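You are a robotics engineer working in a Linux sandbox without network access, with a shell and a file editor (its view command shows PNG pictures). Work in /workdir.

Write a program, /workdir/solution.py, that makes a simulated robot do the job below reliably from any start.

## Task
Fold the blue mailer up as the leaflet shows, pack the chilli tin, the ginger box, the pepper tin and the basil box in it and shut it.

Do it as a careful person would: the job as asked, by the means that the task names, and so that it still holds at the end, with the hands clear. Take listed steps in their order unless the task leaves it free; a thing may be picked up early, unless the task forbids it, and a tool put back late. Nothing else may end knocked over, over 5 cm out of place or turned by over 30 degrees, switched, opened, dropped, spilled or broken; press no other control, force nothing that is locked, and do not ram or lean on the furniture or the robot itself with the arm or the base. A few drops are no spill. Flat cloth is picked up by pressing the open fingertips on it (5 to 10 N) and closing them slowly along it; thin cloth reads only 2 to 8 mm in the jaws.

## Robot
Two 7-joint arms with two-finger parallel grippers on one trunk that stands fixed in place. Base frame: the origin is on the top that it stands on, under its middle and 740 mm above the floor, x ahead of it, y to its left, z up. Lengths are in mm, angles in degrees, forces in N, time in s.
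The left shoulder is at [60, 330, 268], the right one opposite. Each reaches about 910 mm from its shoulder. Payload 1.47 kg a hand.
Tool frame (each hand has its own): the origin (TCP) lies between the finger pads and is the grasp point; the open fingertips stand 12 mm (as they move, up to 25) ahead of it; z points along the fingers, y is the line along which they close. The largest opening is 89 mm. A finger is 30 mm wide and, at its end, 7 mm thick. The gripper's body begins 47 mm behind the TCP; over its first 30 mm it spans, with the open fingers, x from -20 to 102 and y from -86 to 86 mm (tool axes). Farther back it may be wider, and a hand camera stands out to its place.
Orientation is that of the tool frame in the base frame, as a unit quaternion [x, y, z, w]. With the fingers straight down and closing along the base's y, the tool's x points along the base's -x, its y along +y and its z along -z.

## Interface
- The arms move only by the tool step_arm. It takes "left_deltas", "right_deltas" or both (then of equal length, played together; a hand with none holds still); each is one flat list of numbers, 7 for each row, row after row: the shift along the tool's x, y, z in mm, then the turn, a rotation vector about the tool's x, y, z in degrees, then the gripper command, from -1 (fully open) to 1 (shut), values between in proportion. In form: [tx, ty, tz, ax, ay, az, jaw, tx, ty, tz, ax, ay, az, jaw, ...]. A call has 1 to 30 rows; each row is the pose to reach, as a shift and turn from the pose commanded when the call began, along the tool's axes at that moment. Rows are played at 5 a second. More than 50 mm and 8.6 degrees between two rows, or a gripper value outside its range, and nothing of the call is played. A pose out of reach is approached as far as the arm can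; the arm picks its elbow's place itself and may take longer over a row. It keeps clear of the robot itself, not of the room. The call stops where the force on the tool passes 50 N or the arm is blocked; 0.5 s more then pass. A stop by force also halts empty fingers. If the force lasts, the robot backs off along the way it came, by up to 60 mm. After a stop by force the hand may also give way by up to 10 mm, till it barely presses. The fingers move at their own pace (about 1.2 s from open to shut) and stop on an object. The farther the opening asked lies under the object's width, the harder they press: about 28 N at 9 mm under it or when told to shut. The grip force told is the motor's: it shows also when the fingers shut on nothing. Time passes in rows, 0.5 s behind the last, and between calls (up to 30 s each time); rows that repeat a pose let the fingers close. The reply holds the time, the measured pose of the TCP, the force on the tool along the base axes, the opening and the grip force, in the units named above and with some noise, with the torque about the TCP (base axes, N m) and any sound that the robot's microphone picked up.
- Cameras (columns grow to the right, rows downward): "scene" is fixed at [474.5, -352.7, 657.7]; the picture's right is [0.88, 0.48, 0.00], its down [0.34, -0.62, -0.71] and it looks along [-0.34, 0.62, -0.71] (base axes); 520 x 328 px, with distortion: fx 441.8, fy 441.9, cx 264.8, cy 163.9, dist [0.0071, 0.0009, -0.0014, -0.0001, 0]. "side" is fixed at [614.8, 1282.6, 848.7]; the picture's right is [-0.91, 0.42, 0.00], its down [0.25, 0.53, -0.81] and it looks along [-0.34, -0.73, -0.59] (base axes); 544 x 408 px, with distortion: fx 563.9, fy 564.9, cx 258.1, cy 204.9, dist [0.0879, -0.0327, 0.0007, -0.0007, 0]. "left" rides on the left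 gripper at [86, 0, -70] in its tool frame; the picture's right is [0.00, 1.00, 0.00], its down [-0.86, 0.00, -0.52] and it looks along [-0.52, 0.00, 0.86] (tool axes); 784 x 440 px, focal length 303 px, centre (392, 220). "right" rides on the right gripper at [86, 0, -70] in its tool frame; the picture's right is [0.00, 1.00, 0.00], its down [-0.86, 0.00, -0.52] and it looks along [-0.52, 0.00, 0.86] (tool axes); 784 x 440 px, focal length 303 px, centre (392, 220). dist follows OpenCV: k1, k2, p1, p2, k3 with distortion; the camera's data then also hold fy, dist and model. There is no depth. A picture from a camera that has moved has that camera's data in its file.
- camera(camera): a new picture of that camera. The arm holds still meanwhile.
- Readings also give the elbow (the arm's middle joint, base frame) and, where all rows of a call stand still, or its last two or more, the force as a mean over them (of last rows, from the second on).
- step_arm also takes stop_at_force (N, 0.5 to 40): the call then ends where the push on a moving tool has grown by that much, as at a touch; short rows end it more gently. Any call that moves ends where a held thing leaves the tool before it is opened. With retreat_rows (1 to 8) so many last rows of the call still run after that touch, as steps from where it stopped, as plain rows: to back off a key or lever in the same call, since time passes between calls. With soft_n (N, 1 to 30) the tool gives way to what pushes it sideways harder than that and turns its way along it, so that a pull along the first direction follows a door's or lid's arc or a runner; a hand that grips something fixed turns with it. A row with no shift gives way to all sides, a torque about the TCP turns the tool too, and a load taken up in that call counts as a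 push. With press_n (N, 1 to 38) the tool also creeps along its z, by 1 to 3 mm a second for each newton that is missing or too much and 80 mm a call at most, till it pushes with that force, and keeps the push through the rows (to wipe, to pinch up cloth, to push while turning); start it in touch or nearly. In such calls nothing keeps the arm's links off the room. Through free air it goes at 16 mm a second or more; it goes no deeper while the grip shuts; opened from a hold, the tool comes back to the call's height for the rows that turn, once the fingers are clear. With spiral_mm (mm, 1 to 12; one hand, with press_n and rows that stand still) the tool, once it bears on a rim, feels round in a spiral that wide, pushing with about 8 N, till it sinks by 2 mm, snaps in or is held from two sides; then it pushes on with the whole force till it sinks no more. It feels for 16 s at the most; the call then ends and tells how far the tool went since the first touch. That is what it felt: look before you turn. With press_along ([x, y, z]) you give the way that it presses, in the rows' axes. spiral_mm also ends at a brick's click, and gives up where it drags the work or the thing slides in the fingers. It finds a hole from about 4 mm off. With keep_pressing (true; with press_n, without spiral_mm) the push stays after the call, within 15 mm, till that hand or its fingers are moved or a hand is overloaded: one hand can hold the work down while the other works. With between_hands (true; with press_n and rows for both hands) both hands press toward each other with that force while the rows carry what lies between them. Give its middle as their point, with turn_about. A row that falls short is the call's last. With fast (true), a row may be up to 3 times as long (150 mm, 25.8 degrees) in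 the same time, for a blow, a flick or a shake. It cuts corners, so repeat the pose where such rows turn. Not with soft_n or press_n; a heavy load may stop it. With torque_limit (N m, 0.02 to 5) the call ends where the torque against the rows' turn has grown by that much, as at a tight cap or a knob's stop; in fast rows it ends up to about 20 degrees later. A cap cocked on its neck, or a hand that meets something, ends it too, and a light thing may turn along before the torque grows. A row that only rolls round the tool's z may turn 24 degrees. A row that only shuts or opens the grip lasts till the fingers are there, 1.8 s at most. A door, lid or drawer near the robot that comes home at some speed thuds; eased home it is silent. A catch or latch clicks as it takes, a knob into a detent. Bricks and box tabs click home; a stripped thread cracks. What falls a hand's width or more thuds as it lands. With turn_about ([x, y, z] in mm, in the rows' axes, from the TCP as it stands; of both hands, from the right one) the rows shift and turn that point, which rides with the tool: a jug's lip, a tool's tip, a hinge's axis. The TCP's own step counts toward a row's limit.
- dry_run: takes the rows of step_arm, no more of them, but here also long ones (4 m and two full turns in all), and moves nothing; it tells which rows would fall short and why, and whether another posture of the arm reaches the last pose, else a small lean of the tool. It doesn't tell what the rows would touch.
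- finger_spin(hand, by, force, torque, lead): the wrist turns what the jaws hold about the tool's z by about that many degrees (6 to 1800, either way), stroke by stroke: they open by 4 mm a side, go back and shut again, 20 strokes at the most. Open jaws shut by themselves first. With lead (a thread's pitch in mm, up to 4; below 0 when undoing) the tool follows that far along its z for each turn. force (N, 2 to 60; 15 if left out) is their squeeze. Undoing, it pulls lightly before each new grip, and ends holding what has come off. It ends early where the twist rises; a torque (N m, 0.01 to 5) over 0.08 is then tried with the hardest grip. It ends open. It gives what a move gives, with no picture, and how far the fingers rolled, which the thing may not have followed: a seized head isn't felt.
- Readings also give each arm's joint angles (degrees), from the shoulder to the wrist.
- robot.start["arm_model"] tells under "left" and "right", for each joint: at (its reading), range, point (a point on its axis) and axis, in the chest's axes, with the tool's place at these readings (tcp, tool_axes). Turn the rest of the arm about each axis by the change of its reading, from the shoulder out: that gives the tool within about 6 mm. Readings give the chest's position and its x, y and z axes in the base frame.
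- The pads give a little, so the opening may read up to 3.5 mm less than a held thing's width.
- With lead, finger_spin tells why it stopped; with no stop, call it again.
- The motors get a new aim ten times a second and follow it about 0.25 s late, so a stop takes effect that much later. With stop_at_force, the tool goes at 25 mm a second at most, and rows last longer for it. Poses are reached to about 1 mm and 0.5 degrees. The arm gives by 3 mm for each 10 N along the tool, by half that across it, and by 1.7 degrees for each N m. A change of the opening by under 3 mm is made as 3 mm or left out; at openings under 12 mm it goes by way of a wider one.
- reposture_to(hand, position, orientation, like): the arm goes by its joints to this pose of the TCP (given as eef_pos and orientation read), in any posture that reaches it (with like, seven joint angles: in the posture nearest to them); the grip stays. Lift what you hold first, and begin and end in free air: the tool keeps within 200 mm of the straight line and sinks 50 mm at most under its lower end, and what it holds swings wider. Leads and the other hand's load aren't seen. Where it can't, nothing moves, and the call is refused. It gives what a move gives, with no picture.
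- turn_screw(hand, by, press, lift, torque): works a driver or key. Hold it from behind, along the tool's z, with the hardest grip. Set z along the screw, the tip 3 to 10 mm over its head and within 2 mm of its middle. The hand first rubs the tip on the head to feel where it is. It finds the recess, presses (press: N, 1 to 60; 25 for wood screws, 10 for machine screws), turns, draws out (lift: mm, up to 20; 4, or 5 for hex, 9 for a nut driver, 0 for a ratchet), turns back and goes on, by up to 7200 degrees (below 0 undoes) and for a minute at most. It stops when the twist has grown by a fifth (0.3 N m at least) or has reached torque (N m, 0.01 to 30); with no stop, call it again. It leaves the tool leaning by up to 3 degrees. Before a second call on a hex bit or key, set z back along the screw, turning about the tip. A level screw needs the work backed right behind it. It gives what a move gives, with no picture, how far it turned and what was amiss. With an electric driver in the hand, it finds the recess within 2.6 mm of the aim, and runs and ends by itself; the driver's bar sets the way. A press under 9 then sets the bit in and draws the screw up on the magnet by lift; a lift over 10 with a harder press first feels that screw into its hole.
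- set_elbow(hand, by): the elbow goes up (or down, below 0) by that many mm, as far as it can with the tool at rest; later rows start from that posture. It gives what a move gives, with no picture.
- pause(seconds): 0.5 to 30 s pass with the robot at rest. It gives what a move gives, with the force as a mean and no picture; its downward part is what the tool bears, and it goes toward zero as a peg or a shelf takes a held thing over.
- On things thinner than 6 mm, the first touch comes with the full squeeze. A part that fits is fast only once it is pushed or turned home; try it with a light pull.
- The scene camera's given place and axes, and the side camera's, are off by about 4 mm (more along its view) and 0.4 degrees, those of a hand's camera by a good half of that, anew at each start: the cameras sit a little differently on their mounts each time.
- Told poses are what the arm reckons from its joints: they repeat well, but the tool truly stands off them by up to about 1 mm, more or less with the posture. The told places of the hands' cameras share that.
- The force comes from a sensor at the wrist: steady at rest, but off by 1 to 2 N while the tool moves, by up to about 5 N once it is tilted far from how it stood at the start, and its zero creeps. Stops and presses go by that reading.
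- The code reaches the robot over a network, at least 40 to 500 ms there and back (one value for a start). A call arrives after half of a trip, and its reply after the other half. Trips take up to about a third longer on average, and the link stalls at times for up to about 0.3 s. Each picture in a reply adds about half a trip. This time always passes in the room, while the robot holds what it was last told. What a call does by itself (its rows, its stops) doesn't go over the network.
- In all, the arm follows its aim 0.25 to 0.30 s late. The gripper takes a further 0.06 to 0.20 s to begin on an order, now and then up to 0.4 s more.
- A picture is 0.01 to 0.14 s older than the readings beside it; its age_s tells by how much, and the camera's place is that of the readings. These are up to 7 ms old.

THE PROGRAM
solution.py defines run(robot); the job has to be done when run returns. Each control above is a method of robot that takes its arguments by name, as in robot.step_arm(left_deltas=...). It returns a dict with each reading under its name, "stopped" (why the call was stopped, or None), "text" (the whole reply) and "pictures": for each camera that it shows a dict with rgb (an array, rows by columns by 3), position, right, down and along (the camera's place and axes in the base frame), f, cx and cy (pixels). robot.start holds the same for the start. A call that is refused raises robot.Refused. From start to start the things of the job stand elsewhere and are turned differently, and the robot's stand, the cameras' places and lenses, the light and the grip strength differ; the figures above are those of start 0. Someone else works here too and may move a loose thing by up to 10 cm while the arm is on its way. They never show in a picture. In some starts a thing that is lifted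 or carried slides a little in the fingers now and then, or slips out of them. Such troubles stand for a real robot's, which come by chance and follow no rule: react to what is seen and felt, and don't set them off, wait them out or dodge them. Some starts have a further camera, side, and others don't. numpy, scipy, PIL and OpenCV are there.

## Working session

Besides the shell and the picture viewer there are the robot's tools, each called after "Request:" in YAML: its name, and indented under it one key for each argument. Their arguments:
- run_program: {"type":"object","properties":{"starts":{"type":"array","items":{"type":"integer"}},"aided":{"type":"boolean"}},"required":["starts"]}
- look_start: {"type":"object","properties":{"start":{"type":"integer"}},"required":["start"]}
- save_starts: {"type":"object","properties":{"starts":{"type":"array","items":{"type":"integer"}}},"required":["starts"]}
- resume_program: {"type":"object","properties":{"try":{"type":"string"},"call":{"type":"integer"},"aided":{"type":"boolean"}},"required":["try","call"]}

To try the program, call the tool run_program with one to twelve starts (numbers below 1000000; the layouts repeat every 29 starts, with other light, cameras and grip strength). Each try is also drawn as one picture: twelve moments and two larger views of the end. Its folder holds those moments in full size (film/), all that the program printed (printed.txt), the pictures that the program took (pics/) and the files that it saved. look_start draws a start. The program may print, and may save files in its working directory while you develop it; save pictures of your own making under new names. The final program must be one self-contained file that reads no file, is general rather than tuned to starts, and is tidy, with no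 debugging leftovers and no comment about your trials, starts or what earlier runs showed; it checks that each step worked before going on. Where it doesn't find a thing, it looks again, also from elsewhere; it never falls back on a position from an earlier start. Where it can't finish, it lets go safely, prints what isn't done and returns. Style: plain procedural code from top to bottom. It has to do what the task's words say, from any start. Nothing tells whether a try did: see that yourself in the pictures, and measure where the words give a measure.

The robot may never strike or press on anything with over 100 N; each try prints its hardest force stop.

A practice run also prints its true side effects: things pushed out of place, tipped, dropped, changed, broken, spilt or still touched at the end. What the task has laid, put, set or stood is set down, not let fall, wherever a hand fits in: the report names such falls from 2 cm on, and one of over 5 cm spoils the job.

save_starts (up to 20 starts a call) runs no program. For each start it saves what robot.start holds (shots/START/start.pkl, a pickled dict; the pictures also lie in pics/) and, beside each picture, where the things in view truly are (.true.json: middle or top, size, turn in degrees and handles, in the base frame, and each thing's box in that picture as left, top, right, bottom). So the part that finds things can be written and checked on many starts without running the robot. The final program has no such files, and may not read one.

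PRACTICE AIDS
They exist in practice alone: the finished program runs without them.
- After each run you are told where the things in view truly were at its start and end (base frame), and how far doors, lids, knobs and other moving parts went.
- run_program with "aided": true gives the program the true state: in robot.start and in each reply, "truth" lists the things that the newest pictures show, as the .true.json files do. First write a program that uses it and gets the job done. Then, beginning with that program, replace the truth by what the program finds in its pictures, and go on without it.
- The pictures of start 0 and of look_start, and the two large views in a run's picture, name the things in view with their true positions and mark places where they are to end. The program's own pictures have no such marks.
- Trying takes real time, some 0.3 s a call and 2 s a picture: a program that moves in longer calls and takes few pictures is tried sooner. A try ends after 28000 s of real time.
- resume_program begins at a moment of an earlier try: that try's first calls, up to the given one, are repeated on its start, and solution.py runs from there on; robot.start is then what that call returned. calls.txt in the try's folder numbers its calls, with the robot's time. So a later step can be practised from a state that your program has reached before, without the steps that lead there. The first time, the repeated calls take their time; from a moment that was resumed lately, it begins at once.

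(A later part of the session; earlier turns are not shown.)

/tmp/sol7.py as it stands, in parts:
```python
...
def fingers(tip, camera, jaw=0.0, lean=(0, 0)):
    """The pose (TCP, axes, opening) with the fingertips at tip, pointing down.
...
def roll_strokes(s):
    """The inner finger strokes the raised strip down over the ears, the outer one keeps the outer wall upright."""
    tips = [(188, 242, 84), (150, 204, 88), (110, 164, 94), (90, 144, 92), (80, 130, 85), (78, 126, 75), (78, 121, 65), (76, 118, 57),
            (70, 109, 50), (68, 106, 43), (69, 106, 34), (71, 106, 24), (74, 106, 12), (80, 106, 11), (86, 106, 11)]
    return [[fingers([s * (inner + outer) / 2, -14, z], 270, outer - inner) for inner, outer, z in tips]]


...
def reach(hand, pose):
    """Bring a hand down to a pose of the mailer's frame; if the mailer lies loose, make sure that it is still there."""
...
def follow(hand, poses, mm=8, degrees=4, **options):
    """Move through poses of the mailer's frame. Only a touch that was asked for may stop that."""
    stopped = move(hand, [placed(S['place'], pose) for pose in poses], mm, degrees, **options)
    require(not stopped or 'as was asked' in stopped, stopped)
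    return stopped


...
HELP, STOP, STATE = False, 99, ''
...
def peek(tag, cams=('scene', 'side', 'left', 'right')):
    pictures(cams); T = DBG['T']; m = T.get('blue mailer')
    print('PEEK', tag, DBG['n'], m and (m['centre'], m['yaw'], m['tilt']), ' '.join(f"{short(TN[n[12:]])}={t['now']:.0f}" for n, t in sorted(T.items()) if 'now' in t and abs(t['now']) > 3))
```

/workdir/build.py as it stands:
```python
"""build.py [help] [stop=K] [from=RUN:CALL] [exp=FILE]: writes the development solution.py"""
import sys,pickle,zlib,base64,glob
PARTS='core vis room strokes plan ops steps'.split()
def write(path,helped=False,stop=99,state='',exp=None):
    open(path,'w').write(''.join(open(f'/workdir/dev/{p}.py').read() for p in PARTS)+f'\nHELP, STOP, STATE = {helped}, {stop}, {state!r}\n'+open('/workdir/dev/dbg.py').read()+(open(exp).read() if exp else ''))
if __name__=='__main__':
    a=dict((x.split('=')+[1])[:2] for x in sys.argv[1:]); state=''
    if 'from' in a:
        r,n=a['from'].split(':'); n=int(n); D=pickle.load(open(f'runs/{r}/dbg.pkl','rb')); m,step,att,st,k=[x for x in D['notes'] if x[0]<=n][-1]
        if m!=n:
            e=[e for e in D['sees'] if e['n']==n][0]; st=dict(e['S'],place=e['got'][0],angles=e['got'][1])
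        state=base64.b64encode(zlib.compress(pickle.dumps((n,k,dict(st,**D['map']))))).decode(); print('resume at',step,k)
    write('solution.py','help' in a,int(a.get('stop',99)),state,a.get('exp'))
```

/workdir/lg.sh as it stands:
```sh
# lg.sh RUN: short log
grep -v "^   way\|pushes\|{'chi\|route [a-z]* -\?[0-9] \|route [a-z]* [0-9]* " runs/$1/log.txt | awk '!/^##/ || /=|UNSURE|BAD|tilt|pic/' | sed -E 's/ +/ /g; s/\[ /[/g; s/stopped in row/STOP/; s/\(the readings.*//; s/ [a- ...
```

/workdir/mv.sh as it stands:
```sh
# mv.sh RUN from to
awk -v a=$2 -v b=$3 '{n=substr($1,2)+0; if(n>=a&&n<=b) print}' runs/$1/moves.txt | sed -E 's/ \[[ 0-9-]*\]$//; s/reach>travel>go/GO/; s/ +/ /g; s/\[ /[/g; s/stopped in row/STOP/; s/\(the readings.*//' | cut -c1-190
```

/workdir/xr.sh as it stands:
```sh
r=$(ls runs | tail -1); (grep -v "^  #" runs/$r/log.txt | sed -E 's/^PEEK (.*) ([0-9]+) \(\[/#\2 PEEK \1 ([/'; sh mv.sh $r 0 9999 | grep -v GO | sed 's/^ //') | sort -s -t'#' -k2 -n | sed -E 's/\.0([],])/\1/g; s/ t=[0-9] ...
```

Request:
run_program:
  starts: [0,5,21,26]
  aided: true

```text
start 0: the program ran to its end; ended at 681 s after 478 calls; force stops 3, the hardest at 57 N; side effects: none; picture: runs/048_start0/film.png
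truly, at the start (base frame, mm): blue mailer middle [214.0, 170.0, 2.0], turned 56.0 degrees; chilli tin middle [342.0, 600.0, 15.0], turned 97.0 degrees; blue mailer inside top [211.0, 172.0, 3.0], turned 56.0 degrees; ginger box middle [262.0, 590.0, 15.0], turned 97.0 degrees; pepper tin middle [183.0, 580.0, 15.0], turned 97.0 degrees; basil box middle [103.0, 570.0, 15.0], turned 97.0 degrees; green napkin middle [203.0, 836.0, 18.0], its own corners [[233.0, 820.0, 1.0], [243.0, 941.0, 10.0], [107.0, 831.0, 51.0], [133.0, 759.0, 1.0]], 30% lying open; blue checked towel middle [-76.0, 843.0, 16.0], its own corners [[58.0, 832.0, 1.0], [13.0, 906.0, 5.0], [-216.0, 831.0, 3.0], [-114.0, 706.0, 1.0]], 30% lying open; white parts tray middle [223.0, 585.0, 6.0], turned 97.0 degrees; blue mailer front wall middle [291.0, 119.0, 2.0], turned to 0.0 degrees (shut 90.0, open 0.0); blue mailer right front ear middle [361.0, 226.0, 2.0], turned to -0.0 degrees (shut 90.0, open 0.0); blue mailer left front ear middle [220.0, 13.0, 2.0], turned to -0.0 degrees (shut 90.0, open 0.0); blue mailer right outer wall middle [289.0, 283.0, 2.0], turned to 0.0 degrees (shut 90.0, open 0.0); blue mailer right wall top middle [308.0, 312.0, 2.0], turned to 0.0 degrees (shut 90.0, open 0.0); blue mailer left outer wall middle [139.0, 58.0, 2.0], turned to 0.0 degrees (shut 90.0, open 0.0); blue mailer right inner wall middle [327.0, 340.0, 2.0], turned to 0.0 degrees (shut 90.0, open 0.0)
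truly, at the end (base frame, mm): blue mailer middle [317.0, 140.0, 2.0], turned 81.0 degrees; chilli tin middle [342.0, 600.0, 15.0], turned 97.0 degrees; blue mailer inside top [313.0, 140.0, 3.0], turned 81.0 degrees; ginger box middle [262.0, 590.0, 15.0], turned 97.0 degrees; pepper tin middle [183.0, 580.0, 15.0], turned 97.0 degrees; basil box middle [103.0, 570.0, 15.0], turned 97.0 degrees; blue mailer right front ear middle [373.0, 234.0, 36.0], turned to 85.8 degrees (shut 90.0, open 0.0); blue mailer left inner wall middle [297.0, 21.0, 81.0], turned to 11.6 degrees (shut 90.0, open 0.0); blue mailer left wall top middle [294.0, 0.0, 54.0], turned to 66.6 degrees (shut 90.0, open 0.0); blue mailer right lid wing middle [244.0, 269.0, 121.0], turned to 0.2 degrees (shut 90.0, open 0.0); blue mailer front wall middle [383.0, 129.0, 32.0], turned to 80.2 degrees (shut 90.0, open 0.0); blue mailer right back ear middle [292.0, 249.0, 38.0], turned to 81.5 degrees (shut 90.0, open 0.0); blue mailer left front ear middle [339.0, 33.0, 36.0], turned to 85.5 degrees (shut 90.0, open 0.0); blue mailer right outer wall middle [339.0, 273.0, 2.0], turned to 0.1 degrees (shut 90.0, open 0.0); blue mailer left lid wing middle [206.0, 41.0, 121.0], turned to -1.2 degrees (shut 90.0, open 0.0); blue mailer left outer wall middle [297.0, 18.0, 26.0], turned to 51.0 degrees (shut 90.0, open 0.0)
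truly, parts that move: blue mailer front wall turns from 90 (shut) to 0 (open) degrees: 0 at the start, -0.2 to 142.9 on the way, 80.2 at the end; blue mailer right front ear turns from 90 (shut) to 0 (open) degrees: -0 at the start, -17.8 to 151.1 on the way, 85.8 at the end; blue mailer left front ear turns from 90 (shut) to 0 (open) degrees: -0 at the start, -17.8 to 149.5 on the way, 85.5 at the end; blue mailer right outer wall turns from 90 (shut) to 0 (open) degrees: 0 at the start, 0 to 1.2 on the way, 0.1 at the end; blue mailer right wall top turns from 90 (shut) to 0 (open) degrees: 0 at the start, -0.3 to 0 on the way, -0.2 at the end; blue mailer left outer wall turns from 90 (shut) to 0 (open) degrees: 0 at the start, -0.6 to 90.4 on the way, 51 at the end; blue mailer right inner wall turns from 90 (shut) to 0 (open) degrees: 0 at the start, 0 to 0.3 on the way, 0.1 at the end; blue mailer left inner wall turns from 90 (shut) to 0 (open) degrees: 0 at the start, 0 to 110.7 on the way, 11.6 at the end

start 5: the program ran to its end; ended at 427 s after 291 calls; force stops 0; side effects: none; picture: runs/048_start5/film.png
truly, at the start (base frame, mm): blue mailer middle [229.0, 147.0, 2.0], turned 108.0 degrees; chilli tin middle [225.0, 520.0, 15.0], turned 89.0 degrees; blue mailer inside top [225.0, 146.0, 3.0], turned 108.0 degrees; ginger box middle [145.0, 522.0, 15.0], turned 89.0 degrees; pepper tin middle [65.0, 524.0, 15.0], turned 89.0 degrees; basil box middle [-15.0, 526.0, 15.0], turned 89.0 degrees; green napkin middle [153.0, 786.0, 18.0], its own corners [[183.0, 770.0, 1.0], [193.0, 891.0, 10.0], [57.0, 781.0, 51.0], [83.0, 709.0, 1.0]], 30% lying open; blue mailer left front ear middle [355.0, 53.0, 2.0], turned to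 -0.0 degrees (shut 90.0, open 0.0); blue mailer left wall top middle [281.0, -15.0, 2.0], turned to 0.0 degrees (shut 90.0, open 0.0); blue mailer left outer wall middle [270.0, 18.0, 2.0], turned to 0.0 degrees (shut 90.0, open 0.0); blue mailer left inner wall middle [291.0, -48.0, 2.0], turned to 0.0 degrees (shut 90.0, open 0.0); blue mailer front wall middle [318.0, 175.0, 2.0], turned to 0.0 degrees (shut 90.0, open 0.0); blue checked towel middle [-126.0, 793.0, 16.0], its own corners [[8.0, 782.0, 1.0], [-37.0, 856.0, 5.0], [-266.0, 781.0, 3.0], [-164.0, 656.0, 1.0]], 30% lying open; white parts tray middle [105.0, 523.0, 6.0], turned 89.0 degrees; blue mailer left back ear middle [181.0, -2.0, 2.0], turned to 0.0 degrees (shut 90.0, open 0.0); blue mailer back wall middle [141.0, 119.0, 2.0], turned to -0.0 degrees (shut 90.0, open 0.0)
truly, at the end (base frame, mm): blue mailer middle [284.0, 206.0, 2.0], turned 89.0 degrees; chilli tin middle [225.0, 520.0, 15.0], turned 89.0 degrees; blue mailer inside top [280.0, 206.0, 3.0], turned 89.0 degrees; ginger box middle [145.0, 522.0, 15.0], turned 89.0 degrees; pepper tin middle [65.0, 524.0, 15.0], turned 89.0 degrees; basil box middle [-15.0, 526.0, 15.0], turned 89.0 degrees; blue mailer front wall middle [353.0, 205.0, 32.0], turned to 76.7 degrees (shut 90.0, open 0.0); blue mailer right front ear middle [355.0, 332.0, 31.0], turned to -0.8 degrees (shut 90.0, open 0.0); blue mailer left inner wall middle [282.0, 1.0, 2.0], turned to 0.2 degrees (shut 90.0, open 0.0); blue mailer left front ear middle [352.0, 77.0, 31.0], turned to -0.8 degrees (shut 90.0, open 0.0); blue mailer left wall top middle [282.0, 36.0, 2.0], turned to -0.2 degrees (shut 90.0, open 0.0); blue mailer lid middle [179.0, 207.0,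 116.0], turned to 0.2 degrees (shut 90.0, open 0.0); blue mailer right outer wall middle [286.0, 341.0, 2.0], turned to 0.1 degrees (shut 90.0, open 0.0); blue mailer right lid wing middle [180.0, 322.0, 117.0], turned to 0.7 degrees (shut 90.0, open 0.0); blue mailer tuck flap middle [148.0, 207.0, 199.0], turned to 1.3 degrees (shut 90.0, open 0.0); blue mailer right wall top middle [286.0, 375.0, 2.0], turned to -0.0 degrees (shut 90.0, open 0.0)
truly, parts that move: blue mailer left front ear turns from 90 (shut) to 0 (open) degrees: -0 at the start, -12 to -0 on the way, -0.8 at the end; blue mailer left wall top turns from 90 (shut) to 0 (open) degrees: 0 at the start, -0.2 to 0 on the way, -0.2 at the end; blue mailer left outer wall turns from 90 (shut) to 0 (open) degrees: 0 at the start, 0 to 0.5 on the way, 0 at the end; blue mailer left inner wall turns from 90 (shut) to 0 (open) degrees: 0 at the start, 0 to 0.2 on the way, 0.2 at the end; blue mailer front wall turns from 90 (shut) to 0 (open) degrees: 0 at the start, 0 to 140.6 on the way, 76.7 at the end; blue mailer left back ear turns from 90 (shut) to 0 (open) degrees: 0 at the start, -4.2 to 102.4 on the way, 59.1 at the end; blue mailer back wall turns from 90 (shut) to 0 (open) degrees: -0 at the start, -0.1 to 78 on the way, 69 at the end; blue mailer left lid wing turns from 90 (shut) to 0 (open) degrees: 0 at the start, 0 to 0.1 on the way, 0.1 at the end

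start 21: the program ran to its end; ended at 700 s after 448 calls; force stops 2, the hardest at 61 N; side effects: none; picture: runs/048_start21/film.png
truly, at the start (base frame, mm): blue mailer middle [168.0, 130.0, 2.0], turned 110.0 degrees; chilli tin middle [40.0, 517.0, 15.0], turned -100.0 degrees; blue mailer inside top [164.0, 129.0, 3.0], turned 110.0 degrees; ginger box middle [119.0, 503.0, 15.0], turned -100.0 degrees; pepper tin middle [197.0, 489.0, 15.0], turned -100.0 degrees; basil box middle [276.0, 475.0, 15.0], turned -100.0 degrees; blue mailer left front ear middle [297.0, 41.0, 2.0], turned to -0.0 degrees (shut 90.0, open 0.0); green napkin middle [153.0, 786.0, 18.0], its own corners [[183.0, 770.0, 1.0], [193.0, 891.0, 10.0], [57.0, 781.0, 51.0], [83.0, 709.0, 1.0]], 30% lying open; blue mailer front wall middle [255.0, 161.0, 2.0], turned to 0.0 degrees (shut 90.0, open 0.0); blue mailer left wall top middle [225.0, -30.0, 2.0], turned to 0.0 degrees (shut 90.0, open 0.0); blue mailer left outer wall middle [213.0, 3.0, 2.0], turned to 0.0 degrees (shut 90.0, open 0.0); blue mailer left inner wall middle [237.0, -62.0, 2.0], turned to 0.0 degrees (shut 90.0, open 0.0); blue checked towel middle [-126.0, 793.0, 16.0], its own corners [[8.0, 782.0, 1.0], [-37.0, 856.0, 5.0], [-266.0, 781.0, 3.0], [-164.0, 656.0, 1.0]], 30% lying open; white parts tray middle [158.0, 496.0, 6.0], turned -100.0 degrees; blue mailer right front ear middle [211.0, 281.0, 2.0], turned to -0.0 degrees (shut 90.0, open 0.0); blue mailer left back ear middle [124.0, -21.0, 2.0], turned to 0.0 degrees (shut 90.0, open 0.0)
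truly, at the end (base frame, mm): blue mailer middle [239.0, 92.0, 2.0], turned 41.0 degrees; chilli tin middle [40.0, 517.0, 15.0], turned -100.0 degrees; blue mailer inside top [236.0, 95.0, 3.0], turned 41.0 degrees; ginger box middle [119.0, 503.0, 15.0], turned -100.0 degrees; pepper tin middle [197.0, 489.0, 15.0], turned -100.0 degrees; basil box middle [276.0, 475.0, 15.0], turned -100.0 degrees; blue mailer right lid wing middle [266.0, 238.0, 121.0], turned to -0.0 degrees (shut 90.0, open 0.0); blue mailer right front ear middle [344.0, 129.0, 37.0], turned to 83.7 degrees (shut 90.0, open 0.0); blue mailer right back ear middle [292.0, 196.0, 37.0], turned to 72.4 degrees (shut 90.0, open 0.0); blue mailer right wall top middle [368.0, 203.0, 2.0], turned to -0.0 degrees (shut 90.0, open 0.0); blue mailer right inner wall middle [393.0, 226.0, 2.0], turned to -0.0 degrees (shut 90.0, open 0.0); blue mailer right outer wall middle [341.0, 180.0, 2.0], turned to 0.0 degrees (shut 90.0, open 0.0); blue mailer tuck flap middle [164.0, 179.0, 205.0], turned to 1.0 degrees (shut 90.0, open 0.0); blue mailer lid middle [179.0, 162.0, 121.0], turned to -1.0 degrees (shut 90.0, open 0.0); blue mailer front wall middle [283.0, 41.0, 32.0], turned to 78.4 degrees (shut 90.0, open 0.0); blue mailer left front ear middle [189.0, -5.0, 37.0], turned to 86.5 degrees (shut 90.0, open 0.0)
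truly, parts that move: blue mailer left front ear turns from 90 (shut) to 0 (open) degrees: -0 at the start, -10.8 to 151.2 on the way, 86.5 at the end; blue mailer front wall turns from 90 (shut) to 0 (open) degrees: 0 at the start, 0 to 140.1 on the way, 78.4 at the end; blue mailer left wall top turns from 90 (shut) to 0 (open) degrees: 0 at the start, -0.3 to 88.9 on the way, 59.8 at the end; blue mailer left outer wall turns from 90 (shut) to 0 (open) degrees: 0 at the start, -0.7 to 90.4 on the way, 51.1 at the end; blue mailer left inner wall turns from 90 (shut) to 0 (open) degrees: 0 at the start, 0 to 111.6 on the way, 27.9 at the end; blue mailer right front ear turns from 90 (shut) to 0 (open) degrees: -0 at the start, -10.8 to 151.1 on the way, 83.7 at the end; blue mailer left back ear turns from 90 (shut) to 0 (open) degrees: 0 at the start, -4 to 144.7 on the way, 82.4 at the end; blue mailer right outer wall turns from 90 (shut) to 0 (open) degrees: 0 at the start, 0 to 1.3 on the way, 0 at the end

start 26: the program ran to its end; ended at 574 s after 411 calls; force stops 2, the hardest at 62 N; side effects: none; picture: runs/048_start26/film.png
truly, at the start (base frame, mm): blue mailer middle [256.0, 196.0, 2.0], turned 84.0 degrees; chilli tin middle [348.0, 570.0, 15.0], turned 79.0 degrees; blue mailer inside top [252.0, 197.0, 3.0], turned 84.0 degrees; ginger box middle [269.0, 586.0, 15.0], turned 79.0 degrees; pepper tin middle [191.0, 602.0, 15.0], turned 79.0 degrees; basil box middle [113.0, 618.0, 15.0], turned 79.0 degrees; blue mailer left front ear middle [335.0, 60.0, 2.0], turned to -0.0 degrees (shut 90.0, open 0.0); blue mailer right inner wall middle [277.0, 399.0, 2.0], turned to 0.0 degrees (shut 90.0, open 0.0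); blue mailer right front ear middle [360.0, 314.0, 2.0], turned to -0.0 degrees (shut 90.0, open 0.0); blue mailer right wall top middle [274.0, 365.0, 2.0], turned to 0.0 degrees (shut 90.0, open 0.0); blue mailer right outer wall middle [270.0, 331.0, 2.0], turned to 0.0 degrees (shut 90.0, open 0.0); blue mailer front wall middle [349.0, 187.0, 2.0], turned to 0.0 degrees (shut 90.0, open 0.0); blue mailer left wall top middle [239.0, 27.0, 2.0], turned to 0.0 degrees (shut 90.0, open 0.0); blue mailer left outer wall middle [243.0, 62.0, 2.0], turned to 0.0 degrees (shut 90.0, open 0.0); blue mailer left inner wall middle [236.0, -7.0, 2.0], turned to 0.0 degrees (shut 90.0, open 0.0); white parts tray middle [230.0, 594.0, 6.0], turned 79.0 degrees
truly, at the end (base frame, mm): blue mailer middle [335.0, 178.0, 2.0], turned 93.0 degrees; chilli tin middle [348.0, 570.0, 15.0], turned 79.0 degrees; blue mailer inside top [331.0, 178.0, 3.0], turned 93.0 degrees; ginger box middle [269.0, 586.0, 15.0], turned 79.0 degrees; pepper tin middle [191.0, 602.0, 15.0], turned 79.0 degrees; basil box middle [113.0, 618.0, 15.0], turned 79.0 degrees; blue mailer right inner wall middle [329.0, 298.0, 80.0], turned to 12.1 degrees (shut 90.0, open 0.0); blue mailer right front ear middle [370.0, 281.0, 36.0], turned to 86.7 degrees (shut 90.0, open 0.0); blue mailer front wall middle [402.0, 181.0, 32.0], turned to 79.4 degrees (shut 90.0, open 0.0); blue mailer right wall top middle [328.0, 319.0, 53.0], turned to 66.6 degrees (shut 90.0, open 0.0); blue mailer right lid wing middle [235.0, 289.0, 121.0], turned to -1.3 degrees (shut 90.0, open 0.0); blue mailer right outer wall middle [329.0, 301.0, 26.0], turned to 50.8 degrees (shut 90.0, open 0.0); blue mailer left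 lid wing middle [246.0, 58.0, 121.0], turned to 0.2 degrees (shut 90.0, open 0.0); blue mailer tuck flap middle [218.0, 172.0, 205.0], turned to 0.6 degrees (shut 90.0, open 0.0); blue mailer lid middle [241.0, 174.0, 120.0], turned to -1.2 degrees (shut 90.0, open 0.0); blue mailer left inner wall middle [344.0, -26.0, 2.0], turned to 0.1 degrees (shut 90.0, open 0.0)
truly, parts that move: blue mailer left front ear turns from 90 (shut) to 0 (open) degrees: -0 at the start, -15.6 to 149.3 on the way, 85.2 at the end; blue mailer right inner wall turns from 90 (shut) to 0 (open) degrees: 0 at the start, 0 to 111.2 on the way, 12.1 at the end; blue mailer right front ear turns from 90 (shut) to 0 (open) degrees: -0 at the start, -15.6 to 151.2 on the way, 86.7 at the end; blue mailer right wall top turns from 90 (shut) to 0 (open) degrees: 0 at the start, 0 to 101.3 on the way, 66.6 at the end; blue mailer right outer wall turns from 90 (shut) to 0 (open) degrees: 0 at the start, 0 to 90.4 on the way, 50.8 at the end; blue mailer front wall turns from 90 (shut) to 0 (open) degrees: 0 at the start, 0 to 142.1 on the way, 79.4 at the end; blue mailer left wall top turns from 90 (shut) to 0 (open) degrees: 0 at the start, -0.3 to 0 on the way, -0.2 at the end; blue mailer left outer wall turns from 90 (shut) to 0 (open) degrees: 0 at the start, 0 to 1 on the way, 0.1 at the end
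```

```bash
cd /workdir; for s in 0 5; do echo "######## $s"; sh lg.sh 048_start$s; done
```

```text
######## 0
== 0 survey 
## 34 see0 t=39 [212.4 170.7 56.4] [-1.6 0.7 0.4] 
== 34 t=39 cpu=30 raise_front 
## 40 see1 t=74 [213.3 170.4 56.6] [-0.7 0.4 0.6] s0.7 462/490 
## 49 see2 t=88 [238.7 239.6 75.6] [-0.3 0.6 -0.4] s0.6 571/610 
## 55 see3 t=93 [237.9 239.9 75.7] [-1.1 0.9 -0.3] s0.6 461/500 
## 65 see4 t=110 [304.7 287.7 109.3] [-1.3 -0.3 0.3] s0.6 525/538 
## 71 see5 t=118 [304.8 288.3 109.1] [-1.2 0.3 0.1] s0.8 444/488 
## 80 see6 t=129 [283.1 286.2 115.7] [-0.9 0.2 -0.3] s0.7 515/537 
## 86 see7 t=136 [283.1 286. 115.7] [-0.9 0. -0.3] s0.8 436/468 
## 95 see8 t=145 [261.1 278.3 118.9] [-1.9 0.3 -0.1] s0.7 490/518 
 plan 25 left (array([-45., 44., 28.]), 0) [3]
## 101 see9 t=152 [261.6 278.1 119.1] [-1.4 0.1 0.1] s0.8 422/477 
 #104 t=156 r press_down>bear_down tip [-42.6 41.2 2.8] F [-1.4 0.6 1.3] oF [0. -0.1 -0.1] op 0.0 g22 STOP 4 (right hand): the force on the tool passed its limit at 50 N 
raise front: STOP 4 (right hand): the force on the tool passed its limit at 50 N 
== 109 t=166 cpu=35 raise_front 1
## 113 see10 t=166 [262.2 280.3 118.9] [-1.8 0.3 -0.1] s1.1 384/408
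 plan 25 left (array([-45., 44., 28.]), 0) [3]
## 119 see11 t=178 [263. 280.6 119.1] [-1. 0.6 0.1] s0.7 465/497 
## 132 see12 t=199 [262.9 283.6 119.2] [-1.1 0.6 0.2] s0.9 363/397 48/55 front=18/18
## 141 see13 t=213 [262.1 281.9 119.1] [-1.9 -0.1 0.1] s0.7 537/563 92/93 front=79/78
== 141 t=213 cpu=43 crease_back 
## 151 see14 t=232 [262.3 282. 119.2] [-1.7 -0. 0.2] s0.7 410/435 
## 160 see15 t=241 [262.1 281.6 119.1] [-1.9 0.6 0.1] s1.2 336/362 
## 165 see16 t=246 [302.3 121.5 179.5] [-0.7 -0.5 0.5] s0.6 581/634 
 plan 22 left (array([70., 103., 28.]), 180) [1]
## 180 see17 t=266 [302.5 120.6 179.6] [-1.5 -1.4 0.6] s0.8 573/635 0/0 back=32/30
== 180 t=266 cpu=51 raise_front 
 plan 21 left (array([45., 44., 28.]), 0) [1]
## 188 see18 t=277 [300.9 111.9 178.2] [-2.1 -0.1 0.2] s0.7 501/555 
## 200 see19 t=296 [301.6 113.7 178.2] [-2.4 -0.3 0.2] s0.6 599/650 96/96 front=80/80
== 200 t=296 cpu=52 raise_back 
 plan 20 left (array([214., 0., 28.]), 0) [0]
## 205 see20 t=300 [302.1 113.9 178.1] [-1.9 -0.1 0.1] s0.6 663/726 
## 218 see21 t=323 [303.4 116.8 178.2] [-0.6 0.8 0.2] s0.6 623/667 36/45 back=77/76
== 219 t=326 cpu=54 fold_ears -1
## 227 see22 t=338 [302.6 116.9 178.4] [-1.4 0.9 0.4] s0.7 595/666 
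## 236 see23 t=348 [303.7 116.8 178.2] [-1.3 0.8 0.2] s0.8 533/641 
## 241 see24 t=353 [303. 116.2 468.1] [-2. 1.2 0.1] s0.9 495/564 
 plan 23 right (array([72. , -61.5, 55. ]), 0) [0 2]
## 249 see25 t=362 [302.7 116. 467.7] [-2.3 1. -0.3] s0.7 544/609 
## 258 see26 t=371 [301.9 116.2 467.8] [-2.1 0.2 -0.2] s0.9 495/566 
## 270 see27 t=395 [303.1 116.4 468. ] [-0.9 0.4 0. ] s0.6 516/624 18/18 lbe=84/82
## 279 see28 t=412 [302.5 116.1 467.9] [-1.5 0.1 -0.1] s0.8 437/497 13/15 lfe=85/86
== 279 t=412 cpu=61 raise_strip -1
 plan 23 right (array([72. , -61.5, 55. ]), 0) [1]
## 295 see29 t=442 [301.7 117.2 468. ] [-2.3 1.2 0. ] s0.7 482/557 53/57 16/17 101/109 lo=43/43 lt=26/22 li=14/18
== 295 t=442 cpu=63 fold_ears 1
## 300 see30 t=450 [322.5 137.2 798.1] [-1.5 1.2 0.1] s0.7 511/579 
 plan 15 left (array([-72. , -61.5, 55. ]), 180) [0 2]
## 307 see31 t=456 [323.5 136.8 798.2] [-0.5 0.8 0.2] s0.6 472/572 
## 316 see32 t=465 [323.3 136.6 798.5] [-0.7 1.6 0.5] s0.5 494/570 
## 325 see33 t=482 [324.3 136.8 798.4] [0.3 1.8 0.4] s0.5 465/569 16/16 rbe=84/82
## 335 see34 t=500 [324. 136.9 798.3] [-0. 1.9 0.3] s0.6 556/645 36/41 BAD/86
== 335 t=500 cpu=68 roll_first_wall -1
 plan 21 right (array([102. , 3.1, 79.5]), 0) [0 0]
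## 343 see35 t=510 [322.6 135.2 798.1] [-1.4 0.2 0.1] s0.7 536/586 
## 352 see36 t=519 [320.7 135.3 798. ] [-2.3 0.3 -0. ] s0.7 504/564 
## 358 see37 t=524 [321.2 134.7 798. ] [-1.8 -0.3 -0. ] s0.8 407/478 
## 365 see38 t=533 [320.3 134.6 798.3] [-2.7 -0.4 0.3] s0.8 339/396 19/22 back=93 lbe=79/88
## 371 see39 t=537 [321.4 134.4 798.6] [-1.6 -0.6 0.6] s0.6 442/512 76/80 front=92/92
PEEK slid 377 ([323.0, 135.0, 2.0], 79.0, 0) lbe=90 lfe=90 li=111 lo=90 lt=69 rbe=82 rfe=86
roll first wall: the tabs of the left wall have not clicked home
== 387 t=569 cpu=71 roll_first_wall 1 -1
## 391 see40 t=569 [318.6 133.9 799.1] [-2.4 0.9 0.1] s0.8 550/630 BAD front=113/80 back=77 flap=4 rfe=83/83 rbe=78/78 lfe=87/86 lbe=77 lo=88/51 lt=105/41 li=50/63
 plan 21 right (array([102. , 3.1, 79.5]), 0) [0 0]
## 397 see41 t=582 [318.6 134. 799. ] [-1.4 1. -0. ] s0.7 539/609 lid=-7/-1
## 406 see42 t=591 [316.1 133.2 798.3] [-2.9 0.2 -0.7] s0.8 512/604 lid=-6/-1 lbe=77/82
## 411 see43 t=594 [316.5 132.5 798.5] [-2.5 -0.5 -0.5] s0.8 408/478 lbe=77/82
## 418 see44 t=602 [316.5 132.7 798.7] [-2.5 -0.3 -0.3] s0.8 339/399 10/12 back=93
## 424 see45 t=606 [317.6 132.9 799.2] [-1.4 -0.1 0.2] s0.6 441/514 75/81 front=92/92
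 #427 t=617 r roll_in tip [-91.5 -16.2 57.3] F [-0.8 -1.9 4.3] oF [1.5 0.6 5.2] op 39.2 STOP 16 (right hand): the force on the tool passed its limit at 57 N 
roll first wall: STOP 16 (right hand): the force on the tool passed its limit at 57 N 
== 433 t=625 cpu=80 roll_first_wall 2 -1
## 437 see46 t=625 [318.1 139.1 799.7] [-1.9 0.1 -0.3] s0.8 531/620 BAD front=115/80 back=77 lid=-4 flap=4 rfe=86/86 rbe=81/82 lfe=85/86 lbe=76 lw=-4/-1 lo=42 lt=24/66 li
 plan 21 right (array([102. , 3.1, 79.5]), 0) [0 0]
## 443 see47 t=637 [318.3 138.9 799.7] [-1.7 -0.1 -0.3] s0.7 530/607 lid=-7/-1
## 452 see48 t=647 [315.4 138.5 799.2] [-2.6 0.5 -0.8] s0.7 517/616 lid=-6/-1 lbe=77/82
## 457 see49 t=650 [315.5 137.8 799.4] [-2.5 -0.2 -0.6] s0.7 398/474 
## 464 see50 t=658 [315.8 138.2 799.7] [-2.2 -0.8 -0.3] s0.8 313/395 10/12 back=93
## 470 see51 t=663 [316.9 137.6 800.1] [-1.1 -1.4 0.1] s0.5 424/511 76/81 front=92/92
 #473 t=674 r roll_in tip [-89.1 -15. 62.9] F [-3.3 0.4 7.1] oF [1.4 0.5 4.5] op 38.4 STOP 15 (right hand): the force on the tool passed its limit at 56 N 
roll first wall: STOP 15 (right hand): the force on the tool passed its limit at 56 N 
FAILED roll first wall
end 478 680.9 89
######## 5
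== 0 survey 
## 33 see0 t=35 [230.2 146.9 107.7] [1.2 -0.1 -0.3] 
== 33 t=35 cpu=57 raise_front 
 plan 15 left (array([-45., 44., 28.]), 0) [3]
## 39 see1 t=70 [229.8 146.8 107.6] [0.8 -0.2 -0.4] s0.8 476/508 
## 53 see2 t=93 [228.2 149.1 108.3] [0.2 0.1 0.3] s1.1 266/282 43/48 front=17/17
## 62 see3 t=106 [228. 148.9 108.4] [0. -0.1 0.4] s0.8 462/502 74/75 front=79/78
== 62 t=106 cpu=58 crease_back 
## 70 see4 t=134 [229. 148.7 108.2] [1. -0.3 0.2] s0.6 509/561 
## 79 see5 t=142 [229.6 147.6 108.4] [0.6 -0.4 0.4] s0.7 485/539 
## 84 see6 t=150 [249.9 88.6 248.3] [0.9 0.6 0.3] s0.8 604/666 
 plan 22 left (array([71.8, 105.8, 31. ]), 15) [5]
## 94 see7 t=160 [250.3 88. 248. ] [1.3 -0. 0. ] s0.6 695/754 
## 103 see8 t=169 [251.1 86.7 247.9] [1.1 -0.3 -0.1] s0.7 627/711 
## 116 see9 t=187 [250.6 86.2 248. ] [1.6 0.2 -0. ] s0.7 623/735 0/0 back=31/30
== 116 t=187 cpu=79 raise_front 
 plan 17 right (array([-45., 44., 28.]), 0) [3]
## 124 see10 t=197 [260.7 83.7 248.8] [0.7 -0.3 -0.2] s0.7 599/639 
## 139 see11 t=220 [262.2 81. 249.3] [0.2 -0. -0.7] s0.8 589/687 57/67 front=77/77
== 139 t=220 cpu=80 raise_back 
 plan 20 right (array([-214., 0., 28.]), 180) [4]
## 146 see12 t=227 [262.4 81.2 249.3] [0.4 0.2 -0.7] s0.6 680/761 
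## 159 see13 t=249 [262.5 81.7 249.3] [0.5 -0.3 0.3] s0.6 449/550 35/43 back=76/76
== 160 t=251 cpu=81 fold_ears -1
## 169 see14 t=266 [262.2 81.7 249.3] [0.2 -0.3 0.3] s0.7 515/574 
## 178 see15 t=275 [264. 83.8 249.4] [1. 0.8 0.4] s1.3 446/495 
## 184 see16 t=283 [284.4 202.1 449.3] [-0.6 0.1 0.3] s0.7 563/611 
 plan 12 right (array([72. , -61.5, 55. ]), 0) [0 2]
## 192 see17 t=290 [284.9 201.8 449. ] [0.9 -0.2 0. ] s0.6 485/558 
## 201 see18 t=298 [284.2 202.4 448.8] [0.2 -0.6 -0.2] s0.6 456/543 
## 214 see19 t=321 [285.5 202.1 448.8] [0.5 -0.9 -0.2] s0.6 568/631 27/28 BAD lbe=82/57
fold ears: the left back ear has not stayed in
== 221 t=331 cpu=90 fold_ears 1 -1
## 225 see20 t=331 [284. 202.7 449.2] [0. -0.3 0.2] s0.9 709/757 front=76/77 back=77 lbe=57
 plan 12 right (array([72. , -61.5, 55. ]), 0) [0 2]
## 230 see21 t=342 [284.7 202.7 449.1] [0.7 -0.3 0.1] s0.7 540/587 
## 239 see22 t=350 [284.3 204.2 449. ] [-0.7 0.2 0. ] s1.0 467/511 
## 249 see23 t=368 [285.7 203.7 448.9] [0.7 -0.3 -0.1] s0.6 572/648 29/29 BAD lbe=83/59
fold ears: the left back ear has not stayed in
== 256 t=378 cpu=100 fold_ears 2 -1
## 260 see24 t=378 [284. 204.3 449.2] [0. 0.3 0.2] s0.9 713/761 front=77/77 back=72 flap=4/1 lbe=58 lt=4/-0
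 plan 12 right (array([72. , -61.5, 55. ]), 0) [0 2]
## 265 see25 t=389 [284.7 204.4 449.2] [0.7 0.4 0.2] s0.7 535/583 
## 274 see26 t=398 [285. 205.5 449.1] [-0. 0.5 0.1] s1.0 464/511 
## 284 see27 t=416 [286.2 205.4 449.2] [1.2 0.4 0.2] s0.7 561/637 28/29 BAD lbe=83/59
fold ears: the left back ear has not stayed in
FAILED fold ears
end 291 426.6 110
```

```bash
cd /workdir && cat > lg.sh <<'E'
# lg.sh RUN: short log
grep -v "^   way\|pushes\|{'chi\|route [a-z]* -\?[0-9] \|route [a-z]* [0-9]* " runs/$1/log.txt | sed -E '/^##/s/ t=[0-9]+//; s/ cpu=[0-9]+//' | awk '!/^##/ || /=|UNSURE|BAD|tilt|pic/' | sed -E 's/ +/ /g; s/\[ /[/g; s/stopped in row/STOP/; s/\(the readings.*//; s/ [a-z]+=-?[0-3](\/-?[0-3])?\b//g; /^## .* see/s/ \[[^]]*\]//; /^## /{/UNSURE|BAD/!s/ s[0-9.]+( [0-9]+\/[0-9]+)+//}; s/array//; s/\. ?,/,/g' | cut -c1-${2:-170}
E
sh mv.sh 048_start0 102 105; sh mv.sh 048_start0 120 140;  sh mv.sh 048_start0 359 384; for s in 21 26; do echo "#### $s"; sh lg.sh 048_start$s | grep -v "^ plan" | awk '/roll_first_wall 1/{exit} {print}' | grep "BAD\|STOP\|:\|PEEK\|click"; done
```

```text
 #102 t=154 r press_down>GO tip [-45. 44.5 27.8] F [-0.8 0.1 -0.1] oF [-0.1 -0.2 -0.2] op 0.0 g23 
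 #103 t=155 r press_down tip [-43.8 43. 2.6] F [-2.6 2.1 8.7] oF [0.1 -0.2 -0.1] op 0.0 g22 
 #104 t=156 r press_down>bear_down tip [-42.6 41.2 2.8] F [-1.4 0.6 1.3] oF [0. -0.1 -0.1] op 0.0 g22 STOP 4 (right hand): the force on the tool passed its limit at 50 N 
 #105 t=158 r rise tip [-42.3 40.7 145. ] F [-0.7 0. 0. ] oF [0. -0.1 -0.1] op 0.0 g22 
 #120 t=180 r press_down>GO tip [-44.8 44. 28.3] F [-0.6 0.2 0.1] oF [-0.1 -0.3 -0.1] op 0.0 g22 
 #121 t=182 r press_down tip [-44.1 42.8 2.8] F [-2.7 2.5 8.4] oF [-0.1 -0.3 -0.2] op 0.0 g22 
 #122 t=183 r press_down>bear_down tip [-43. 41.1 2.3] F [-8.6 9.1 28.2] oF [0. -0.1 -0.2] op 0.0 g22 
 #123 t=185 l lift_edge>touch_table>GO tip [28.1 -144.2 21.3] F [0.2 0.2 -0.1] oF [-8.5 8.2 28.2] op 0.0 g20 
 #124 t=188 l lift_edge>touch_table tip [27.8 -145.1 -1.1] F [0. 0. -0.4] oF [-8.1 7.9 27.7] op 0.0 g21 STOP 9 (left hand): force 
 #125 t=194 l lift_edge tip [27.3 -124.6 41.5] F [1.5 -10.7 3.5] oF [-7.8 8.1 28. ] op 0.0 g22 
 #127 t=197 l lift_edge tip [28. -148.4 37.3] F [0.2 -0. -0.7] oF [-7.7 8. 27.7] op 0.0 g21 
 #128 t=199 l lift_edge tip [27.8 -146.3 1. ] F [0.3 -0.1 -0.2] oF [-7.5 7.9 27.6] op 0.0 g20 
 #133 t=201 l GO tip [28.1 -146.2 1.4] F [0.1 0.3 -0.1] oF [-6.8 7.6 27.2] op 0.0 g20 
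 #134 t=207 l tip [27.6 -36.7 28.8] F [-1. -5.1 8.9] oF [-6.2 7.2 26.8] op 0.0 g22 
 #136 t=212 l tip [28.3 -120.7 65.1] F [0.4 -0.1 -0.3] oF [-6. 6.8 26.8] op 0.0 g21 
 #137 t=213 r let_go tip [-48. 45.9 6.8] F [-0.4 0.1 -0.2] oF [0.2 -0.2 -0.3] op 0.0 g23 
 #359 t=529 l tip [101.5 3.8 53.7] F [0.8 -1. 1.7] oF [0.1 -0.4 4.1] op 20.0 
 #360 t=531 l bear_down tip [101.4 1.7 49.3] F [1.3 -1. 8. ] oF [-1.9 0.7 3.6] op 19.6 
 #361 t=533 l bear_down tip [101. -0.6 47.2] F [2.1 -1.8 14.8] oF [0.4 1. 2.7] op 20.4 
 #366 t=536 r let_go tip [-71.3 -91.6 28.5] F [-0.8 -0.5 0.1] oF [0.9 -1.1 15.7] op 72.0 
 #367 t=537 r let_go>rise tip [-71.9 -91.5 106. ] F [-0.2 -0.6 -0.3] oF [1.1 -1.9 14.2] op 72.0 
 #372 t=541 r roll_in>GO tip [-215.8 -13.7 83.9] F [-0.7 -0.1 0.1] oF [0.7 -1.3 15.2] op 54.0 
 #373 t=544 r roll_in tip [-117.1 -13.7 92. ] F [-1.6 -0.6 0.4] oF [0.6 -1.8 13.8] op 54.0 
 #374 t=549 r roll_in tip [-95.9 -13.8 10.7] F [1.1 -0.7 -0.9] oF [1.5 -0.5 15.4] op 20.4 
 #375 t=550 r roll_in tip [-99.6 -14.4 10.4] F [-3.2 -0.3 1.5] oF [0.6 -0.2 15.7] op 9.2 g28 
 #376 t=553 r roll_in tip [-99.5 -14.1 10.2] F [-4.1 3. 14.6] oF [0.7 -0.8 15.1] op 9.2 g17 
 #378 t=555 r roll_in tip [-99.7 -13.7 7.2] F [0.4 -0.3 -0.2] oF [0.9 -0.6 15.5] op 40.4 
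 #379 t=556 r roll_in tip [-100.2 -14.4 95.5] F [-0.6 -0.4 -0.1] oF [1.2 1.8 18.8] op 40.4 
 #380 t=558 r roll_in>set_jaw tip [-100.3 -14.5 95.2] F [-0.5 -0.4 -0.2] oF [1.4 0.2 15.9] op 0.0 g20 
 #381 t=561 r roll_in tip [-100.3 -10.1 65.7] F [-2.7 0.1 3.4] oF [-0. 0.2 15.7] op 0.0 g20 STOP 11 (right hand): force 
 #382 t=562 r roll_in>set_jaw tip [-100.4 -10.2 64.6] F [-1.8 -1. 1.8] oF [0.7 0.1 15.6] op 30.4 
 #383 t=564 r roll_in>rise tip [-99.6 -10.3 144.4] F [-0.7 -1.1 -0.2] oF [1.8 0.3 15.7] op 30.0 
 #384 t=564 l let_go tip [101.5 2.8 55.2] F [0.8 -0.3 0. ] oF [-0.6 -0.6 0. ] op 20.0 
#### 21
PEEK slid 344 ([240.0, 88.0, 2.0], 39.0, 0) lbe=90 lfe=90 li=112 lo=90 lt=68 rbe=77 rfe=85
roll first wall: the tabs of the left wall have not clicked home
#### 26
 #260 t=385 r fold_over>reach>travel>go>swing tip [-186.5 104.3 213.8] F [0.2 0.3 -0.5] oF [-0.5 0.1 1. ] op 72.4 stopped (right hand): the arm was blocked (forearm on so
```

```bash
cd /workdir && sh lg.sh 048_start26 | grep -v "^ plan" | tail -22; grep -n "^37[0-9]\|^ *37[0-9]" runs/048_start0/calls.txt | cut -c1-100; cat > dev/x1.py <<'E'
def main():
    hand, s = 'right', -1
    (stroke,) = roll_strokes(s)
    reach(hand, stroke[0])
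    follow(hand, stroke[:4], 20); peek('3', [hand])
    for k in range(4, len(stroke)):
        follow(hand, [stroke[k]], 6); peek(str(k), [hand, 'scene'])
E
python build.py help from=048_start0:371 exp=dev/x1.py
```

```text
PEEK slid 307 ([332.0, 183.0, 2.0], 94.0, 0) lbe=85 lfe=90 rbe=90 rfe=90 ri=111 ro=90 rt=69
roll first wall: the tabs of the right wall have not clicked home
== 317 t=471 roll_first_wall 1 1
## 321 see30 [-0.3 -0.8 -0.3] s0.8 615/703 BAD front=76/76 back=78 lid=-5/-1 flap=5/1 rfe=101/87 rbe=85 ro=50/50 rt=50/40 ri=53/62 lfe=89 lbe=80
## 327 see31 [0.4 -1. -0.5] back=92/76 rbe=88/81
## 336 see32 [-0.1 -1.3 0.3] back=91/73 rbe=88/81
## 341 see33 [0.2 -0.3 0.3] rbe=88/81
## 348 see34 [0.1 0.9 0.3] back=92
## 354 see35 [-0.2 0.2 0.2] front=92/92
 #359 t=518 l roll_in tip [94.4 -16.2 54.6] F [-0.2 -0.1 0.7] oF [-0.8 1.1 3.2] op 45.2 STOP 16 (left hand): the force on the tool passed its limit at 62 N 
roll first wall: STOP 16 (left hand): the force on the tool passed its limit at 62 N 
== 364 t=524 roll_first_wall 2 1
## 368 see36 [-0.2 -0.6 -0.2] front=80/79 back=76 rfe=86/87 rbe=85/81 ro=44/43 rt=24/66 ri=58/12 lfe=90 lbe=80
## 374 see37 [0.2 -0.9 -0.3] rt=23/66 ri=57/12
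## 383 see38 [0.4 -0.8 -0.3] rt=23/66 ri=57/12
## 388 see39 [-0.3 -0.2 -0.2] rt=24/66 ri=58/12
## 395 see40 [0.5 1.2 -0.4] back=91 rt=24/66 ri=58/12
## 401 see41 [0.5 -0.1 -0.4] front=93/92 ri=56/12
 #406 t=567 l roll_in tip [92.6 -16.1 61.7] F [1.8 3.7 9. ] oF [-0.8 0.7 2.7] op 35.6 STOP 15 (left hand): the force on the tool passed its limit at 61 N 
roll first wall: STOP 15 (left hand): the force on the tool passed its limit at 61 N 
FAILED roll first wall
end 411 573.5 88
370:370 537.5 s camera
371:371 537.7 s camera
372:372 541.1 s step_arm
373:373 543.5 s step_arm
374:374 548.9 s step_arm
375:375 550.4 s step_arm
376:376 552.9 s step_arm
377:377 553.1 s camera
378:378 554.6 s step_arm
379:379 556.2 s step_arm
resume at roll_first_wall 8
```

Request:
resume_program:
  try: "048_start0"
  call: 371
  aided: true

```text
start 0: the program ran to its end; ended at 563 s after 37 calls; force stops 1, the hardest at 50 N; side effects: parcel right back ear is still touched; parcel left side is still touched; parcel left inner is still touched; parcel right front ear is still touched; picture: runs/049_start0/film.png
truly, at the start (base frame, mm): blue mailer middle [214.0, 170.0, 2.0], turned 56.0 degrees; chilli tin middle [342.0, 600.0, 15.0], turned 97.0 degrees; blue mailer inside top [211.0, 172.0, 3.0], turned 56.0 degrees; ginger box middle [262.0, 590.0, 15.0], turned 97.0 degrees; pepper tin middle [183.0, 580.0, 15.0], turned 97.0 degrees; basil box middle [103.0, 570.0, 15.0], turned 97.0 degrees; green napkin middle [203.0, 836.0, 18.0], its own corners [[233.0, 820.0, 1.0], [243.0, 941.0, 10.0], [107.0, 831.0, 51.0], [133.0, 759.0, 1.0]], 30% lying open; blue checked towel middle [-76.0, 843.0, 16.0], its own corners [[58.0, 832.0, 1.0], [13.0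, 906.0, 5.0], [-216.0, 831.0, 3.0], [-114.0, 706.0, 1.0]], 30% lying open; white parts tray middle [223.0, 585.0, 6.0], turned 97.0 degrees; blue mailer front wall middle [291.0, 119.0, 2.0], turned to 0.0 degrees (shut 90.0, open 0.0); blue mailer right front ear middle [361.0, 226.0, 2.0], turned to -0.0 degrees (shut 90.0, open 0.0); blue mailer left front ear middle [220.0, 13.0, 2.0], turned to -0.0 degrees (shut 90.0, open 0.0); blue mailer right outer wall middle [289.0, 283.0, 2.0], turned to 0.0 degrees (shut 90.0, open 0.0); blue mailer right wall top middle [308.0, 312.0, 2.0], turned to 0.0 degrees (shut 90.0, open 0.0); blue mailer left outer wall middle [139.0, 58.0, 2.0], turned to 0.0 degrees (shut 90.0, open 0.0); blue mailer right inner wall middle [327.0, 340.0, 2.0], turned to 0.0 degrees (shut 90.0, open 0.0)
truly, at the end (base frame, mm): blue mailer middle [323.0, 134.0, 2.0], turned 79.0 degrees; chilli tin middle [342.0, 600.0, 15.0], turned 97.0 degrees; blue mailer inside top [319.0, 135.0, 4.0], turned 79.0 degrees; ginger box middle [262.0, 590.0, 15.0], turned 97.0 degrees; pepper tin middle [183.0, 580.0, 15.0], turned 97.0 degrees; basil box middle [103.0, 570.0, 15.0], turned 97.0 degrees; blue mailer left inner wall middle [305.0, 48.0, 36.0], turned to 69.4 degrees (shut 90.0, open 0.0); blue mailer left outer wall middle [302.0, 32.0, 34.0], turned to 89.1 degrees (shut 90.0, open 0.0); blue mailer left front ear middle [336.0, 29.0, 32.0], turned to 89.5 degrees (shut 90.0, open 0.0); blue mailer left wall top middle [303.0, 35.0, 66.0], turned to 93.2 degrees (shut 90.0, open 0.0); blue mailer right front ear middle [376.0, 228.0, 31.0], turned to 84.6 degrees (shut 90.0, open 0.0); blue mailer right back ear middle [310.0, 243.0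, 31.0], turned to 80.6 degrees (shut 90.0, open 0.0); blue mailer right outer wall middle [349.0, 266.0, 2.0], turned to 0.5 degrees (shut 90.0, open 0.0); blue mailer right lid wing middle [287.0, 260.0, 125.0], turned to 0.3 degrees (shut 90.0, open 0.0); blue mailer right wall top middle [356.0, 300.0, 2.0], turned to -0.2 degrees (shut 90.0, open 0.0); blue mailer front wall middle [382.0, 122.0, 33.0], turned to 91.2 degrees (shut 90.0, open 0.0)
truly, parts that move: blue mailer front wall turns from 90 (shut) to 0 (open) degrees: 0 at the start, -0.2 to 142.9 on the way, 91.2 at the end; blue mailer right front ear turns from 90 (shut) to 0 (open) degrees: -0 at the start, -17.8 to 151.1 on the way, 84.6 at the end; blue mailer left front ear turns from 90 (shut) to 0 (open) degrees: -0 at the start, -17.8 to 149.5 on the way, 89.5 at the end; blue mailer right outer wall turns from 90 (shut) to 0 (open) degrees: 0 at the start, 0 to 0.6 on the way, 0.5 at the end; blue mailer right wall top turns from 90 (shut) to 0 (open) degrees: 0 at the start, -0.3 to 0 on the way, -0.2 at the end; blue mailer left outer wall turns from 90 (shut) to 0 (open) degrees: 0 at the start, -0.6 to 90.4 on the way, 89.1 at the end; blue mailer right inner wall turns from 90 (shut) to 0 (open) degrees: 0 at the start, 0 to 0.3 on the way, 0.2 at the end; blue mailer left inner wall turns from 90 (shut) to 0 (open) degrees: 0 at the start, 0 to 69.4 on the way, 69.4 at the end
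```

```bash
cd /workdir; sh xr.sh | sed -E 's/lbe=.*lfe=[0-9]+//; s/rbe=.*//; s/oF \[[^]]*\]//'
```

```text
end 408 562.3 2
#374 r tip [-117. -13.8 91.9] F [-1.8 0.2 0.4]  op 53.6 
#375 PEEK 3 ([323, 135, 2], 78, 0) lfe=89 li=26 lw=-4 lo=82 lt=32 
#376 r tip [-104.8 -14.4 85.2] F [-1.9 0.2 1.7]  op 50.0 
#378 PEEK 4 ([323, 135, 2], 78, 0) front=92  li=30 lw=-4 lo=82 lt=37 
#379 r tip [-101.7 -14.5 76.7] F [-1.4 -0.8 3. ]  op 47.6 
#381 PEEK 5 ([323, 135, 2], 78, 0) front=92 lfe=89 li=37 lo=82 lt=47 
#382 r tip [-98.8 -14.6 66.8] F [-1.1 -0.7 3.5]  op 42.8 
#384 PEEK 6 ([323, 135, 2], 78, 0) lfe=89 li=39 lo=82 lt=63 
#385 r tip [-96.3 -14.6 60.4] F [-0.1 -0.5 4.7]  op 43.2 
#387 PEEK 7 ([323, 135, 2], 78, 0) lfe=89 li=43 lo=82 lt=68 
#388 r tip [-90.9 -14.7 52. ] F [-5.1 0.3 5.9]  op 41.2 g3 
#390 PEEK 8 ([323, 135, 2], 78, 0) lfe=89 li=46 lo=84 lt=76 
#391 r tip [-88.5 -15. 44.7] F [-4.3 -0.3 5.4]  op 39.2 g3 
#393 PEEK 9 ([323, 135, 2], 78, 0) lfe=89 li=46 lo=87 lt=83 
#394 r tip [-87.1 -14.3 34.7] F [0.7 -1.2 0.9]  op 37.2 
#396 PEEK 10 ([323, 135, 2], 78, 0) lfe=90 li=48 lo=90 lt=90 
#397 r tip [-88.5 -13.7 24.6] F [0.4 -0.7 1.5]  op 34.4 
#399 PEEK 11 ([323, 135, 2], 78, 0) front=91 lfe=90 li=52 lo=90 lt=96 
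#400 r tip [-89.9 -13.9 12. ] F [0.9 -0.5 1.3]  op 31.6 
#402 PEEK 12 ([323, 135, 2], 78, 0) front=91 lfe=90 li=60 lo=90 lt=98 
#403 r tip [-91. -13.8 11.7] F [3.4 -0.7 -0.2]  op 27.6 g4 
#405 PEEK 13 ([323, 135, 2], 78, 0) front=91 lfe=90 li=63 lo=89 lt=98 
#406 r tip [-92.8 -14.4 12.7] F [5.3 -0.6 -0.2]  op 25.6 g13 
#408 PEEK 14 ([323, 134, 2], 79, 0) front=91 lfe=90 li=69 lo=89 lt=93 
```

```bash
cd /workdir && cat > dev/x1.py <<'E'
def main():
    hand, s = 'right', -1
    (stroke,) = roll_strokes(s)
    reach(hand, stroke[0])
    follow(hand, stroke[:4], 20)
    follow(hand, stroke[4:13], 6); peek('12', [hand])
    follow(hand, stroke[13:], 6); peek('14', [hand])
    for jaw, z in ((14, 11), (9, 11), (9, 11), (9, 4), (12, 4), (15, 4), (30, 6)):
        follow(hand, [fingers([s * min(105 - jaw / 2, 100), -14, z], 270, jaw)] * 2, 3); peek(f'{jaw} {z}', [hand])
E
python build.py help from=048_start0:371 exp=dev/x1.py
```

```text
resume at roll_first_wall 8
```

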